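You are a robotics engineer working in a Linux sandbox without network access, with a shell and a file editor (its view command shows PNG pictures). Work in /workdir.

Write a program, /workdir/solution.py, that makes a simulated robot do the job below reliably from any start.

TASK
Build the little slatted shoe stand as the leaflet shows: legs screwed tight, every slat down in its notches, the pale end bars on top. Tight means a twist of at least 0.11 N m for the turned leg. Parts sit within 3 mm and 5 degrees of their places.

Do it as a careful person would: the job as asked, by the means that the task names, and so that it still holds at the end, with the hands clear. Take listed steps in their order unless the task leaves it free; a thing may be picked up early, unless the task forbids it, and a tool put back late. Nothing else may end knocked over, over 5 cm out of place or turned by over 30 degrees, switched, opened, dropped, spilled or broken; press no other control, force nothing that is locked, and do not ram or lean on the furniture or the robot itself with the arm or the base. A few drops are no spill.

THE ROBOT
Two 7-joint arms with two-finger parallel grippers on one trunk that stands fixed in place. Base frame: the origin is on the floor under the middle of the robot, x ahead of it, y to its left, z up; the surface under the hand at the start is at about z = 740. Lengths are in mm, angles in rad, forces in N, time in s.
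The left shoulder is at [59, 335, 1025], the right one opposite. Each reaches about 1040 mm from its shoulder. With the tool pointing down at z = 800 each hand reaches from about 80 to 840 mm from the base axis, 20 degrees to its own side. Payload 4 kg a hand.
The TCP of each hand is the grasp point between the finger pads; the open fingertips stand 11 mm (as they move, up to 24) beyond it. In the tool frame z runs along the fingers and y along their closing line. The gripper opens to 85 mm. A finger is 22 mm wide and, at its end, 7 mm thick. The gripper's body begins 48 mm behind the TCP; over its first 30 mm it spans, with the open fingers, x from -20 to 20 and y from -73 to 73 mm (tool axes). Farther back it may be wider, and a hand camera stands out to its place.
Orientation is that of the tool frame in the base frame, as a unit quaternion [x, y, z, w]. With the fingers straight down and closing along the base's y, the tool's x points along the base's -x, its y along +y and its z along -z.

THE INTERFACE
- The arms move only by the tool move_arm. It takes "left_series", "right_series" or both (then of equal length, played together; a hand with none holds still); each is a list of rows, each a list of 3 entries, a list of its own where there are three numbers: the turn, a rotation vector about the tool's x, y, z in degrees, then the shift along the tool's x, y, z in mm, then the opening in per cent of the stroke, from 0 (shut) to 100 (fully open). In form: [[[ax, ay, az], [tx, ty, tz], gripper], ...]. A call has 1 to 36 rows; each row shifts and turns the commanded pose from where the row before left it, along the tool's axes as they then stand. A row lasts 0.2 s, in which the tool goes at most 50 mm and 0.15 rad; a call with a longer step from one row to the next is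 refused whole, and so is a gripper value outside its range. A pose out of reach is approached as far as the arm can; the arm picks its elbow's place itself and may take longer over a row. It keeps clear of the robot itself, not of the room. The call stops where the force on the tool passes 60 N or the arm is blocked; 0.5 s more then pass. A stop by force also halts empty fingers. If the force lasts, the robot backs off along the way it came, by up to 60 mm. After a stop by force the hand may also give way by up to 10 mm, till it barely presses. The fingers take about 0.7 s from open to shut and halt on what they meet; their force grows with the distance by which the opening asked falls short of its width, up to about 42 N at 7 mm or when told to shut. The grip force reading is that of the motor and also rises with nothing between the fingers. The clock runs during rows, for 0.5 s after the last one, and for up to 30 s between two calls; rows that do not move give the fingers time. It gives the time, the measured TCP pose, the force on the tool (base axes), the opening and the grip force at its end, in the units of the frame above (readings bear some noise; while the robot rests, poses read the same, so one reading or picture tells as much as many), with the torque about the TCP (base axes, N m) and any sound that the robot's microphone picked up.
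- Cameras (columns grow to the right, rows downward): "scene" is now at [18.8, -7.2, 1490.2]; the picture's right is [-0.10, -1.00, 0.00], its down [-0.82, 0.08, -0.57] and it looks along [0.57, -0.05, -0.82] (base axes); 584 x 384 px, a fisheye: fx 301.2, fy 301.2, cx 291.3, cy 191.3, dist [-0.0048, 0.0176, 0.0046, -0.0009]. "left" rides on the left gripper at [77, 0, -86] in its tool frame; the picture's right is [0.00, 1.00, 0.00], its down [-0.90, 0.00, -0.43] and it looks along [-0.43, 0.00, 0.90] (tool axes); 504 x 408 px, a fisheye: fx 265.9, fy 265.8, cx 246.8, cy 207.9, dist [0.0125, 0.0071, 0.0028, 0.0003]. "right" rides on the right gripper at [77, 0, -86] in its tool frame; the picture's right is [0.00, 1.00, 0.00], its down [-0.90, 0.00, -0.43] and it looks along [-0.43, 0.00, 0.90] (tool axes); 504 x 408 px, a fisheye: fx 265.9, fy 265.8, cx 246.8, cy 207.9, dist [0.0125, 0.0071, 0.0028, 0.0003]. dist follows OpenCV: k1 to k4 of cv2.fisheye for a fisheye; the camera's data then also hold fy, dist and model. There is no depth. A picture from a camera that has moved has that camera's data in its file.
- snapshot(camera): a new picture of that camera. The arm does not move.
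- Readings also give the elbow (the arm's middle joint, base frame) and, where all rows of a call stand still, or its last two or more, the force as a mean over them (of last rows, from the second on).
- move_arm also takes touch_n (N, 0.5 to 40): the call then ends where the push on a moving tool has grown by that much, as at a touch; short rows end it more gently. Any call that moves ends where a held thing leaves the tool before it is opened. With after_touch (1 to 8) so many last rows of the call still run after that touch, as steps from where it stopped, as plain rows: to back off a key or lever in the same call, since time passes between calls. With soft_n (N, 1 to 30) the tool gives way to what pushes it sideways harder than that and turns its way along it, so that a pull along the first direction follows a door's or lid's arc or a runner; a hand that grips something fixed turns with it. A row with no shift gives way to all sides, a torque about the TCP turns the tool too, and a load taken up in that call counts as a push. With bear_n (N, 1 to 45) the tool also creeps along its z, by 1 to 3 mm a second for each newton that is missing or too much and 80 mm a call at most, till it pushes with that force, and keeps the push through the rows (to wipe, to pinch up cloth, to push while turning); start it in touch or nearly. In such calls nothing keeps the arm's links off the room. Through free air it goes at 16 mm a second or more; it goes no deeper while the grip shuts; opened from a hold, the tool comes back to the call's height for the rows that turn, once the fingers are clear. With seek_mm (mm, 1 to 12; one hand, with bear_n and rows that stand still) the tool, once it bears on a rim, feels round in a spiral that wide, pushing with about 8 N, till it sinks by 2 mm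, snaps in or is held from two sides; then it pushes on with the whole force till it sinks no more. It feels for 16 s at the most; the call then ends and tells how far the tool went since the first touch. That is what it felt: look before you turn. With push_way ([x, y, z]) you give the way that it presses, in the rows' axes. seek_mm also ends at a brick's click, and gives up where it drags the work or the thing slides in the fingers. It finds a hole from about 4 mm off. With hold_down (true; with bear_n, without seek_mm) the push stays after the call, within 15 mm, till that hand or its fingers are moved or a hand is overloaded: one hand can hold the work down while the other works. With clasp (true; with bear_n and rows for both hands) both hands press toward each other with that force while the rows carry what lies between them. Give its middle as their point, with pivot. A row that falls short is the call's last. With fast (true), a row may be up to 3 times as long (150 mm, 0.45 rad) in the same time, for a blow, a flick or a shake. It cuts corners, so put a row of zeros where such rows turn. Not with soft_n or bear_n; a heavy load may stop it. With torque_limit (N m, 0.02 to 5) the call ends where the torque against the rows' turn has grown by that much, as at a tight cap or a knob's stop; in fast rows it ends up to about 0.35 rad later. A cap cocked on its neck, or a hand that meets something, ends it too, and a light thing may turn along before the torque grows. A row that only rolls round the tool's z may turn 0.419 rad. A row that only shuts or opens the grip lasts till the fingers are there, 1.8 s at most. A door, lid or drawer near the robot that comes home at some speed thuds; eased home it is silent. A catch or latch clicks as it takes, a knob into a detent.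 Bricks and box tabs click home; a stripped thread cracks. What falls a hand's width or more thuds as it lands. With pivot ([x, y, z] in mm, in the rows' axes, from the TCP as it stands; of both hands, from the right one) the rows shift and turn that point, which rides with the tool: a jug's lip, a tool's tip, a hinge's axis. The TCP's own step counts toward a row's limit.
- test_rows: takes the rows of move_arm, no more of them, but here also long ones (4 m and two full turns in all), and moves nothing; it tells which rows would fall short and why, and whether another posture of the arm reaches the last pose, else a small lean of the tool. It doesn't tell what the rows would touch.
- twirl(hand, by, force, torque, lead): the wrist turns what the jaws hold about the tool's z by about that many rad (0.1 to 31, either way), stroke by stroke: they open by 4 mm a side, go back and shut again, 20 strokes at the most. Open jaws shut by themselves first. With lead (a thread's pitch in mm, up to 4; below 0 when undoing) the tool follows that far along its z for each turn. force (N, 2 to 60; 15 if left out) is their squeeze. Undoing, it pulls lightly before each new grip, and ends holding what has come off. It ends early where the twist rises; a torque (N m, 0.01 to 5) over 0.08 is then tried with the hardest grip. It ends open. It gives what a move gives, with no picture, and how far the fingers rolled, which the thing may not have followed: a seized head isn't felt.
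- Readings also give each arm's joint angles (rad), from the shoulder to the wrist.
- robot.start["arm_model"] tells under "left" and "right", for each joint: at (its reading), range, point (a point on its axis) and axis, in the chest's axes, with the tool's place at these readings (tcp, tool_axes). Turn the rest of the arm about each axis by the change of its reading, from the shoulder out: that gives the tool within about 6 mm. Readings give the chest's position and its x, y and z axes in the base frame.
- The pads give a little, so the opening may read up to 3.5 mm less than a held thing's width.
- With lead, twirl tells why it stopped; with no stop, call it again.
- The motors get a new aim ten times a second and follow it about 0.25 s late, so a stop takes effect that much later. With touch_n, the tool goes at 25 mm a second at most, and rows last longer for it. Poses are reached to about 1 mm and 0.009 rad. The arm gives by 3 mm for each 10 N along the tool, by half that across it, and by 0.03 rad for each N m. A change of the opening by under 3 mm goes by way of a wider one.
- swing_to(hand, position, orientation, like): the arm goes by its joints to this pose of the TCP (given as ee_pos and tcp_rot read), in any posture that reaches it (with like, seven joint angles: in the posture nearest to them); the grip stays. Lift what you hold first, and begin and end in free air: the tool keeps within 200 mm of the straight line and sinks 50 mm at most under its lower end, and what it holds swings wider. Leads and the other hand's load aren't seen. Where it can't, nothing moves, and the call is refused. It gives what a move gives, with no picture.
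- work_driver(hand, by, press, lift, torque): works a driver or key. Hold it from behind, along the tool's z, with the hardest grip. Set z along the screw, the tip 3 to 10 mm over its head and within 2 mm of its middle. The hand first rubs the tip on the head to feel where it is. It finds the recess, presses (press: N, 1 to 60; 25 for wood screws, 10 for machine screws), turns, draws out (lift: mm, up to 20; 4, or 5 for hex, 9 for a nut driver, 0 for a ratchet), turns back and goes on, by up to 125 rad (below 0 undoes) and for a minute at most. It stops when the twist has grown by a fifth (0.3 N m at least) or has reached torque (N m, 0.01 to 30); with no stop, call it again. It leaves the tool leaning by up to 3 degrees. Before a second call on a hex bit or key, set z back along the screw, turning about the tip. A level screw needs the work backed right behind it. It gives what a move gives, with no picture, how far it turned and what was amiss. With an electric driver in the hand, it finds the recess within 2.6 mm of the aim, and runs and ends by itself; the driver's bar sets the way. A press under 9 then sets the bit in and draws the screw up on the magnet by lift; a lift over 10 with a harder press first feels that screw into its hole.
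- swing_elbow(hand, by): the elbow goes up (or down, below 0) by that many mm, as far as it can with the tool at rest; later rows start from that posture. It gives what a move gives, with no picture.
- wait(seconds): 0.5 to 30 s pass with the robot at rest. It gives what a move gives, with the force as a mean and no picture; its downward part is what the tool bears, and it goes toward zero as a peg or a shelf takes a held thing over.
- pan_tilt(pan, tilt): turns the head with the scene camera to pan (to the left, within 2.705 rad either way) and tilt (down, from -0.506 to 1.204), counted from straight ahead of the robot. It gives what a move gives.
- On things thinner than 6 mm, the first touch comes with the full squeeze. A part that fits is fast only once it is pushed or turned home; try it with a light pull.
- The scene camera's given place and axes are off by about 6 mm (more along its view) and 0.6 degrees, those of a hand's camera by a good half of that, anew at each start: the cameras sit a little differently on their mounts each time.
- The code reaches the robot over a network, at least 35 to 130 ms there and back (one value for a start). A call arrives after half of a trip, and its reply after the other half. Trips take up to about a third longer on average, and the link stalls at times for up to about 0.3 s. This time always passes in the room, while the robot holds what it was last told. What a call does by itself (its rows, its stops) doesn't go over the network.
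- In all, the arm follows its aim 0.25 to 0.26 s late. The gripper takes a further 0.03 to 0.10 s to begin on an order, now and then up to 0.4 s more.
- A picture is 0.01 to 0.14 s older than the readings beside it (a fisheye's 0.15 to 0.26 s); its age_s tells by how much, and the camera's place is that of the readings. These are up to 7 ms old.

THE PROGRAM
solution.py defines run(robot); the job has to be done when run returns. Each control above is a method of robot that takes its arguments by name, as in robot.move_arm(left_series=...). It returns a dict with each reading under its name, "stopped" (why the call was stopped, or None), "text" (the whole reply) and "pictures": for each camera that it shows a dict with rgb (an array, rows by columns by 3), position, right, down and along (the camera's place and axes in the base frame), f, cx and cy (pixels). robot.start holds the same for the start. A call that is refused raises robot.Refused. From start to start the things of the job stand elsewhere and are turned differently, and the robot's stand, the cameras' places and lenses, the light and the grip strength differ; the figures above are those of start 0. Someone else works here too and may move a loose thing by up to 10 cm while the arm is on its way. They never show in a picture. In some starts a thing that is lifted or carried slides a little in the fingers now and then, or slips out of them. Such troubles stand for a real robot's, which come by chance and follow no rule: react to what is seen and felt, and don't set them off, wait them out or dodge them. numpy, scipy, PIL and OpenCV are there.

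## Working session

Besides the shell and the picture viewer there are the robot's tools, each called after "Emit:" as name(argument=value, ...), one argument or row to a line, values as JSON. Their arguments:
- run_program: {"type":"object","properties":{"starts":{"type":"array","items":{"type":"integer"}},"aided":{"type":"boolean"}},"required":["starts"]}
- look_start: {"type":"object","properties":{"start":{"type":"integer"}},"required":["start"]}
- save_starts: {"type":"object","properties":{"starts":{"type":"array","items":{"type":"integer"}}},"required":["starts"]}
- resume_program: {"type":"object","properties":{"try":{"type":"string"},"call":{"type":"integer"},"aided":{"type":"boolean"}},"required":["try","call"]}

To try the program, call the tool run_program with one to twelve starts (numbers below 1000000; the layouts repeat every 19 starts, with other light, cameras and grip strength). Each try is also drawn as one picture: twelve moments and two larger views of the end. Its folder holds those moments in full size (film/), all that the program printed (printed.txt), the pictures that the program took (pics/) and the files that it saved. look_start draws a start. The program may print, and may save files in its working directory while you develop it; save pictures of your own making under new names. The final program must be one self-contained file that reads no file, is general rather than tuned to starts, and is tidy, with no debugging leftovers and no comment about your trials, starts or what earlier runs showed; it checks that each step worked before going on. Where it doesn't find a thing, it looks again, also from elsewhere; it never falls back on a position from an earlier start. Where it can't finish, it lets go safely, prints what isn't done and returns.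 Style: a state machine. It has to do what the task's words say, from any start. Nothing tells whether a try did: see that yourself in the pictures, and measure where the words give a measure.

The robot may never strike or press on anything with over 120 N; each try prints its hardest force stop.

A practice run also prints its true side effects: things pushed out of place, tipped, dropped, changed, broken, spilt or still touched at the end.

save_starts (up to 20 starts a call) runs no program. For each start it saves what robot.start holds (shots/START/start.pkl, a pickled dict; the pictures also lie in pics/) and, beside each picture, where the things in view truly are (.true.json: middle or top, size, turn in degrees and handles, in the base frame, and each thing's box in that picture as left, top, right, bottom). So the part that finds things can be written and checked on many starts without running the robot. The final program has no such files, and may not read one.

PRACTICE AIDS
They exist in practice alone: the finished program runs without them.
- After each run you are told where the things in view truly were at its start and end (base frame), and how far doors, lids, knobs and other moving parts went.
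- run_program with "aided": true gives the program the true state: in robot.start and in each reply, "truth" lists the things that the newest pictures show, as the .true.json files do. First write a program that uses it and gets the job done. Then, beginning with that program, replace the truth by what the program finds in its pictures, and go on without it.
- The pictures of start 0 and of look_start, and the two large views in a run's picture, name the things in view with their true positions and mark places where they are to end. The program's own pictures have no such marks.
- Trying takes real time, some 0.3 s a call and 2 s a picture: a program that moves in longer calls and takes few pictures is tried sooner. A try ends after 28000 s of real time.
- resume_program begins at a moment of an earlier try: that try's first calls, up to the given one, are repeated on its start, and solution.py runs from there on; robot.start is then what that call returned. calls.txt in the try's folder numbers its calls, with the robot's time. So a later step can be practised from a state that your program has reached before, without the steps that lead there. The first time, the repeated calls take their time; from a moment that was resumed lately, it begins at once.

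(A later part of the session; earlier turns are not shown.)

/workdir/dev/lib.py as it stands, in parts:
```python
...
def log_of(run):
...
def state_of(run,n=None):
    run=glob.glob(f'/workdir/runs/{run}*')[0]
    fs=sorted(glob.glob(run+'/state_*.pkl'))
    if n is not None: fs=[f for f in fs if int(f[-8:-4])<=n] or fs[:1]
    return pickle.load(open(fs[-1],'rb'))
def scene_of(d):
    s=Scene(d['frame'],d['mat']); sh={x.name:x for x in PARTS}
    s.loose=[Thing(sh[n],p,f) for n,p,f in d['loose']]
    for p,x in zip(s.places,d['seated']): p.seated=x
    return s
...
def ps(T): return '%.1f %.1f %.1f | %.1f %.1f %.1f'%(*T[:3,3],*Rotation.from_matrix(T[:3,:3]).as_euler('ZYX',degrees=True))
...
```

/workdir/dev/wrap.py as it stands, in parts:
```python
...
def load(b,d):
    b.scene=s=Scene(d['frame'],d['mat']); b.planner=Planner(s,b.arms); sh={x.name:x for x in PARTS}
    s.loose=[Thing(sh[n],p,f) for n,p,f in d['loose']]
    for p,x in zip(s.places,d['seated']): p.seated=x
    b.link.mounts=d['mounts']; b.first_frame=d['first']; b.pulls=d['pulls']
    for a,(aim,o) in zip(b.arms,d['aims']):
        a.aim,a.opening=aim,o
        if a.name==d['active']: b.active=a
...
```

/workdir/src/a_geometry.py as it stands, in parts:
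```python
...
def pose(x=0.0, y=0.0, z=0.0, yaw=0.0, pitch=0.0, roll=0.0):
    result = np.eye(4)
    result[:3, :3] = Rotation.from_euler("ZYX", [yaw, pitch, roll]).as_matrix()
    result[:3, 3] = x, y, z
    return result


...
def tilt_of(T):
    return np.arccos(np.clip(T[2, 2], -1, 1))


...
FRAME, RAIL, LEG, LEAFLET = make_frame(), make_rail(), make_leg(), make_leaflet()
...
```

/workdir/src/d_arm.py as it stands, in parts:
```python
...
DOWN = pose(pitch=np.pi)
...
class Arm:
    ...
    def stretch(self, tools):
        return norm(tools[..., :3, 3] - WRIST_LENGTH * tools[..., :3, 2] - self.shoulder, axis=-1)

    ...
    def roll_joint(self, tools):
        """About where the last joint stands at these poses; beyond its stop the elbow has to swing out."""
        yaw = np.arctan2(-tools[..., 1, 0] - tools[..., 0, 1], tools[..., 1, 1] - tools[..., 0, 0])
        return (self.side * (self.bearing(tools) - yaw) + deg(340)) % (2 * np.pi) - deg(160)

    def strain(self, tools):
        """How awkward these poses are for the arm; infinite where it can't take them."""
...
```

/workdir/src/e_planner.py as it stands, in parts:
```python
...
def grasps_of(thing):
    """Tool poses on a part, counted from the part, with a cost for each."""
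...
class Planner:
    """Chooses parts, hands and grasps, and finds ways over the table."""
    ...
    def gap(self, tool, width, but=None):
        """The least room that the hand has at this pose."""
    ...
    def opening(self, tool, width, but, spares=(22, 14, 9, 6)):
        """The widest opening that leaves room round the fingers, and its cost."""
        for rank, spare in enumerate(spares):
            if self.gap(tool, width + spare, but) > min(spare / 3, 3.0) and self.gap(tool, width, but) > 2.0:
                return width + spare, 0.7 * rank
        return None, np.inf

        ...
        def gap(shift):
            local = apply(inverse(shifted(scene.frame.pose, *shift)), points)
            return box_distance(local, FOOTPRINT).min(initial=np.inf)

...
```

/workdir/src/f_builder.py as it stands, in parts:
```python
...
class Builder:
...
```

Emit:
resume_program(
  try="014_start7",
  call=49,
  aided=true,
)

```text
start 7: the program ran to its end; ended at 733 s after 188 calls; force stops 0; side effects: none; picture: runs/015_start7/film.png
truly, at the start (base frame, mm): notched rail middle [524.0, -453.0, 751.0], turned -172.0 degrees; pale end bar middle [571.0, -142.0, 755.0], turned 0.0 degrees; notched rail middle [491.0, -334.0, 760.0], turned 0.0 degrees; pale end bar middle [571.0, -204.0, 755.0], turned 0.0 degrees; slat middle [583.0, 537.0, 756.0], turned -78.0 degrees; slat middle [344.0, 461.0, 756.0], turned 25.0 degrees; slat middle [354.0, 348.0, 756.0], turned 86.0 degrees; slat middle [388.0, 270.0, 756.0], turned -90.0 degrees; slat middle [388.0, 204.0, 756.0], turned -90.0 degrees; slat middle [388.0, 138.0, 756.0], turned -90.0 degrees; slat middle [388.0, 72.0, 756.0], turned -90.0 degrees; slat middle [388.0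, 6.0, 756.0], turned -90.0 degrees; slat middle [388.0, -60.0, 756.0], turned -90.0 degrees; slat middle [388.0, -126.0, 756.0], turned -90.0 degrees; slat middle [388.0, -192.0, 756.0], turned -90.0 degrees; turned leg middle [484.0, 513.0, 828.0], turned -104.0 degrees
truly, at the end (base frame, mm): notched rail middle [524.0, -453.0, 751.0], turned -172.0 degrees; pale end bar middle [717.0, -249.0, 755.0], turned -90.0 degrees; notched rail middle [491.0, -334.0, 760.0], turned 0.0 degrees; pale end bar middle [571.0, -204.0, 755.0], turned 0.0 degrees; slat middle [583.0, 537.0, 756.0], turned -78.0 degrees; slat middle [344.0, 461.0, 756.0], turned 25.0 degrees; slat middle [354.0, 348.0, 756.0], turned 86.0 degrees; slat middle [388.0, 270.0, 756.0], turned -90.0 degrees; slat middle [362.0, 194.0, 756.0], turned -94.0 degrees; slat middle [388.0, 138.0, 756.0], turned -90.0 degrees; slat middle [388.0, 72.0, 756.0], turned -90.0 degrees; slat middle [388.0, 6.0, 756.0], turned -90.0 degrees; slat middle [388.0, -60.0, 756.0], turned -90.0 degrees; slat middle [388.0, -126.0, 756.0], turned -90.0 degrees; slat middle [388.0, -192.0, 756.0], turned -90.0 degrees; turned leg middle [609.0, -67.0, 869.0], turned -165.0 degrees
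[   625 s] no leg can be brought to its place
[   671 s] no leg can be brought to its place
[   722 s] no leg can be brought to its place
[   733 s] not done: lower slat 1, lower slat 2, lower slat 3, lower slat 4, lowe
```

```bash
cd /workdir/dev; grep -E "^(F |DRAG|>>|== .*look)" ../runs/015_start7/debug.txt | cut -c1-210; grep -E "move_arm" ../runs/015_start7/debug.txt | head -3 | cut -c1-300; python - <<'E'
from lib import *
d=state_of('015')
for n,p,f in d['loose']:
    if n=='leg': print(ps(p),np.degrees(tilt_of(p)))
E
```

```text
F [ 0.7 -1.2  2.8] [ 1.45 14.64 -0.49]
DRAG 4.0 (0, 15) 0.9108599699663031 [-0.42 11.36  0.01] -0.36 11.37 0.01 | -0.00 0.00 -2.41
F [0.5 3.3 8.1] [  1.27 -24.02  -0.4 ]
DRAG 8.0 (0, -25) 0.9043265702714958 [  2.27 -21.63  -0.  ] 3.06 -21.53 -0.00 | 0.00 0.00 -2.11
F [2.6 0.4 4.7] [-29.8  -0.8  -0.3]
DRAG 5.0 (-30, 0) 0.926990266786671 [-26.53   0.19   0.  ] -26.47 -1.76 0.00 | -0.00 0.00 0.14
>> #52 loose: 11 x slat, 4 x leg, 2 x rail, 2 x end bar
== #52 t=186 real=82 look right end bar -> 714.9 -247.6 755.5 | 89.9 0.0 0.0 part 570.4 -142.1 755.5 | -0.1 -0.0 0.0 grasp 0.0 -0.0 20.5 | 180.0 -0.0 0.0 open 50
>> #65 a end bar is set down to be taken anew
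== #66 t=224 real=106 look left leg -> leg 4 part 552.3 408.2 749.0 | -0.0 -0.0 0.0 grasp 0.0 0.0 122.0 | -150.0 -0.0 0.0 open 50
>> #86 leg 4 is in
== #86 t=345 real=229 look left leg -> leg 3 part 483.5 513.4 749.0 | -0.0 -0.0 0.0 grasp 0.0 0.0 122.0 | -150.0 -0.0 0.0 open 50
>> #117 leg 3 is in
== #117 t=508 real=374 look left leg -> leg 2 part 683.5 450.2 749.0 | 0.0 -0.0 0.0 grasp 0.0 0.0 122.0 | -150.0 -0.0 0.0 open 50
>> #136 leg 2 is in
>> #136 no leg can be brought to its place
>> #161 loose: 11 x slat, 1 x leg, 2 x rail, 2 x end bar
>> #161 no leg can be brought to its place
>> #186 loose: 11 x slat, 1 x leg, 2 x rail, 2 x end bar
>> #186 no leg can be brought to its place
>> #188 not done: lower slat 1, lower slat 2, lower slat 3, lower slat 4, lower slat 5, leg 1, rail 1, rail 2, upper slat 1, upper slat 2, upper slat 3, upper slat 4, upper slat 5, upper slat 6, end bar 1, end 
692.0 363.1 763.8 | 7.5 -90.0 -180.0 90.00234290426584
```

View /workdir/runs/015_start7/film.png

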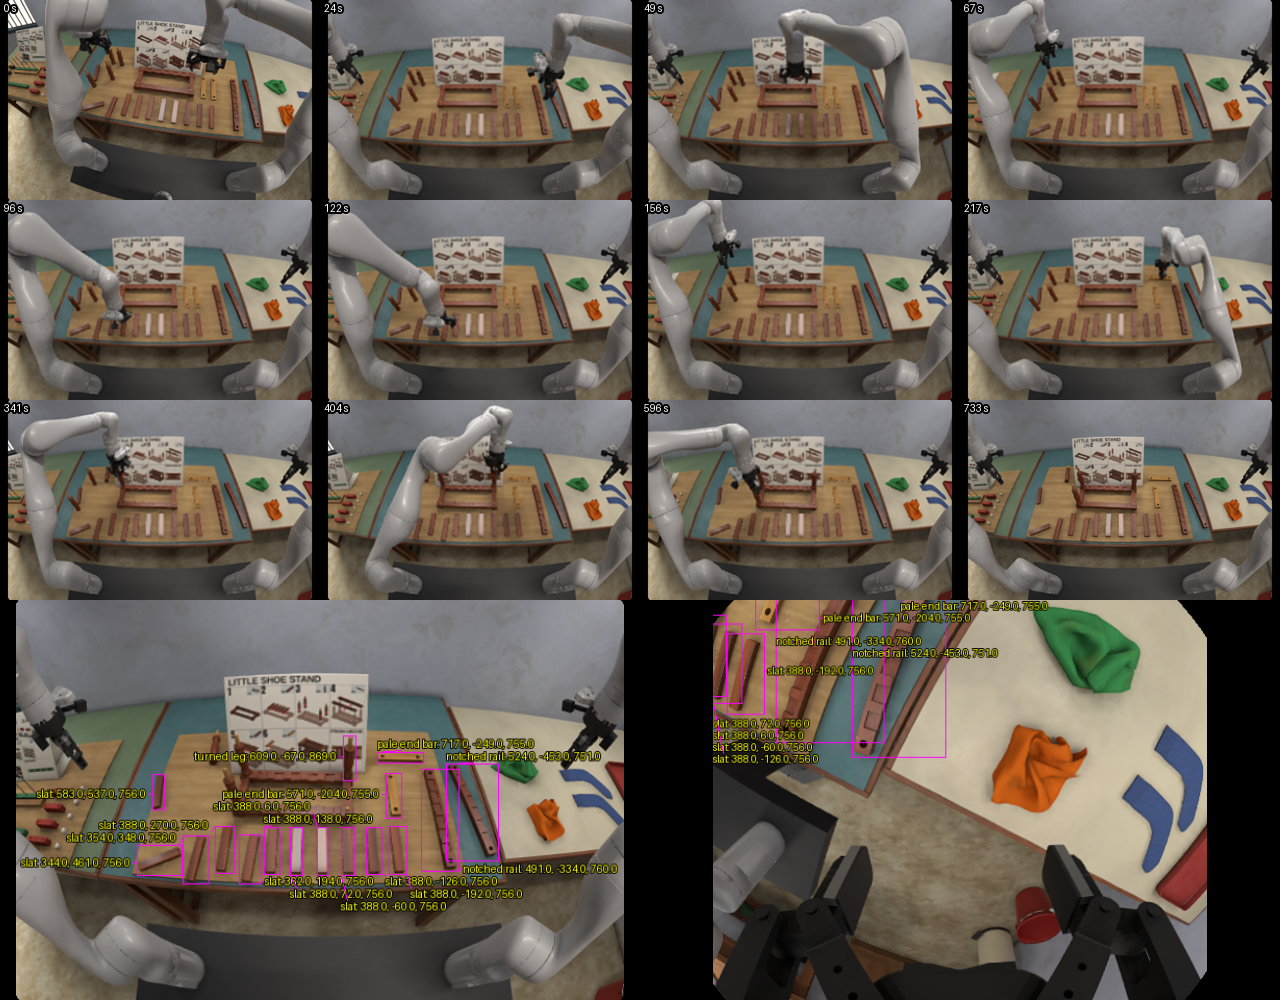

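```bash
cd /workdir/dev; cat t16.py | head -20; cat > t27.py <<'E'
from lib import *
class FakeRobot:
    Refused=Exception
    def __init__(s,start): s.start=start
def builder_of(run,n=None):
    d=state_of(run,n); b=Builder(FakeRobot(log_of(run)[0][2] if 'arm_model' in log_of(run)[0][2] else pickle.load(open('/workdir/shots/0/start.pkl','rb'))))
    b.scene=s=scene_of(d); b.planner=Planner(s,b.arms); b.first_frame=d['first']; return b
if __name__=='__main__':
    b=builder_of('015'); s=b.scene; p=b.planner; leg=[t for t in s.loose if t.shape is LEG][0]
    G,C=grasps_of(leg); arm=b.arms[1]
    for g,c in zip(G,C):
        t=leg.pose@g
        print(ps(g@DOWN),'|',ps(t@DOWN),'strain %.1f st %.0f q7 %.0f'%(arm.strain(t),arm.stretch(t),np.degrees(arm.roll_joint(t))),'gap %.1f'%p.gap(t,50,leg),p.opening(t,28,leg))
E
OMP_NUM_THREADS=1 python t27.py
```

```text
from lib import *
class R: pass
run=sys.argv[1]; d=state_of(run,int(sys.argv[2])); s=scene_of(d)
r=R(); r.start=log_of(run)[0][2]; link=Link(r); arms=[Arm(link,'right'),Arm(link,'left')]; P=Planner(s,arms)
pl=s.open_places(); parts=[t for t in s.loose if t.shape is pl[0].shape]; goals=[(s.target(p),p) for p in pl]
print([p.name for p in pl],[ps(t.pose) for t in parts],[ps(g) for g,_ in goals])
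part=parts[0]; tgt=goals[0][0]
for arm in arms:
    G,c=grasps_of(part)
    for turn in part.shape.turns:
        puts=shifted(turned(tgt,turn)@G,z=HOVER+pl[0].depth); st=arm.strain(puts); ok=np.flatnonzero(st<np.inf)
        print(arm.name,turn,'pick ok',(arm.strain(part.pose@G)<np.inf).sum(),'put ok',len(ok),'best gaps',sorted([round(P.gap(turned(tgt,turn)@G[i],33,part),1) for i in ok[::3]])[-3:])
middle=tgt[:3,3]; near=np.array([middle[0]-170,middle[1]/2])
for spot in P.free_spots(part,near)[:120:6]:
    P.known={}
    a=P.plan([part],[(spot,None)]); b=P.plan([Thing(part.shape,spot)],goals); print(ps(spot),a and a.arm.name,b and b.arm.name)
-0.0 0.0 122.0 | 0.0 -0.0 0.0 | 812.9 379.0 763.8 | 7.5 -90.0 -180.0 strain inf st 1092 q7 -13 gap -80.2 (None, inf)
3.6 0.0 121.5 | 0.0 15.0 0.0 | 812.5 379.0 767.5 | -172.5 -75.0 0.0 strain inf st 1064 q7 -13 gap -56.9 (None, inf)
-3.6 0.0 121.5 | 0.0 -15.0 0.0 | 812.5 379.0 760.2 | 7.5 -75.0 180.0 strain inf st 1104 q7 -13 gap -117.5 (None, inf)
7.0 0.0 120.1 | 0.0 30.0 0.0 | 811.1 378.8 770.8 | -172.5 -60.0 0.0 strain inf st 1022 q7 -13 gap -28.1 (None, inf)
-7.0 0.0 120.1 | 0.0 -30.0 0.0 | 811.1 378.8 756.8 | 7.5 -60.0 180.0 strain inf st 1101 q7 -13 gap -160.1 (None, inf)
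13.4 0.0 121.4 | 0.0 45.0 0.0 | 812.4 379.0 777.3 | -172.5 -45.0 0.0 strain inf st 969 q7 -13 gap 6.8 (50, 0.0)
-13.4 0.0 121.4 | 0.0 -45.0 0.0 | 812.4 379.0 750.4 | 7.5 -45.0 180.0 strain inf st 1087 q7 -13 gap -193.7 (None, inf)
15.6 0.0 118.9 | 0.0 55.0 0.0 | 809.9 378.6 779.4 | -172.5 -35.0 0.0 strain inf st 925 q7 -13 gap 8.0 (50, 0.0)
-15.6 0.0 118.9 | 0.0 -55.0 0.0 | 809.9 378.6 748.3 | 7.5 -35.0 180.0 strain inf st 1066 q7 -13 gap -215.2 (None, inf)
0.0 -0.0 122.0 | 180.0 -0.0 0.0 | 812.9 379.0 763.8 | -172.5 90.0 -180.0 strain inf st 1092 q7 167 gap -18.2 (None, inf)
-3.6 0.0 121.5 | 180.0 15.0 0.0 | 812.5 379.0 760.2 | -172.5 75.0 -180.0 strain inf st 1104 q7 167 gap -59.2 (None, inf)
3.6 -0.0 121.5 | 180.0 -15.0 0.0 | 812.5 379.0 767.5 | 7.5 75.0 -0.0 strain inf st 1064 q7 167 gap 3.4 (50, 0.0)
-7.0 0.0 120.1 | 180.0 30.0 0.0 | 811.1 378.8 756.8 | -172.5 60.0 -180.0 strain inf st 1101 q7 167 gap -94.4 (None, inf)
7.0 -0.0 120.1 | 180.0 -30.0 0.0 | 811.1 378.8 770.8 | 7.5 60.0 -0.0 strain inf st 1022 q7 167 gap 2.9 (None, inf)
-13.4 0.0 121.4 | 180.0 45.0 0.0 | 812.4 379.0 750.4 | -172.5 45.0 -180.0 strain inf st 1087 q7 167 gap -130.0 (None, inf)
13.4 -0.0 121.4 | 180.0 -45.0 0.0 | 812.4 379.0 777.3 | 7.5 45.0 -0.0 strain inf st 969 q7 167 gap 6.8 (50, 0.0)
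-15.6 0.0 118.9 | 180.0 55.0 0.0 | 809.9 378.6 748.3 | -172.5 35.0 -180.0 strain inf st 1066 q7 167 gap -154.6 (None, inf)
15.6 -0.0 118.9 | 180.0 -55.0 0.0 | 809.9 378.6 779.4 | 7.5 35.0 -0.0 strain inf st 925 q7 167 gap 8.0 (50, 0.0)
```

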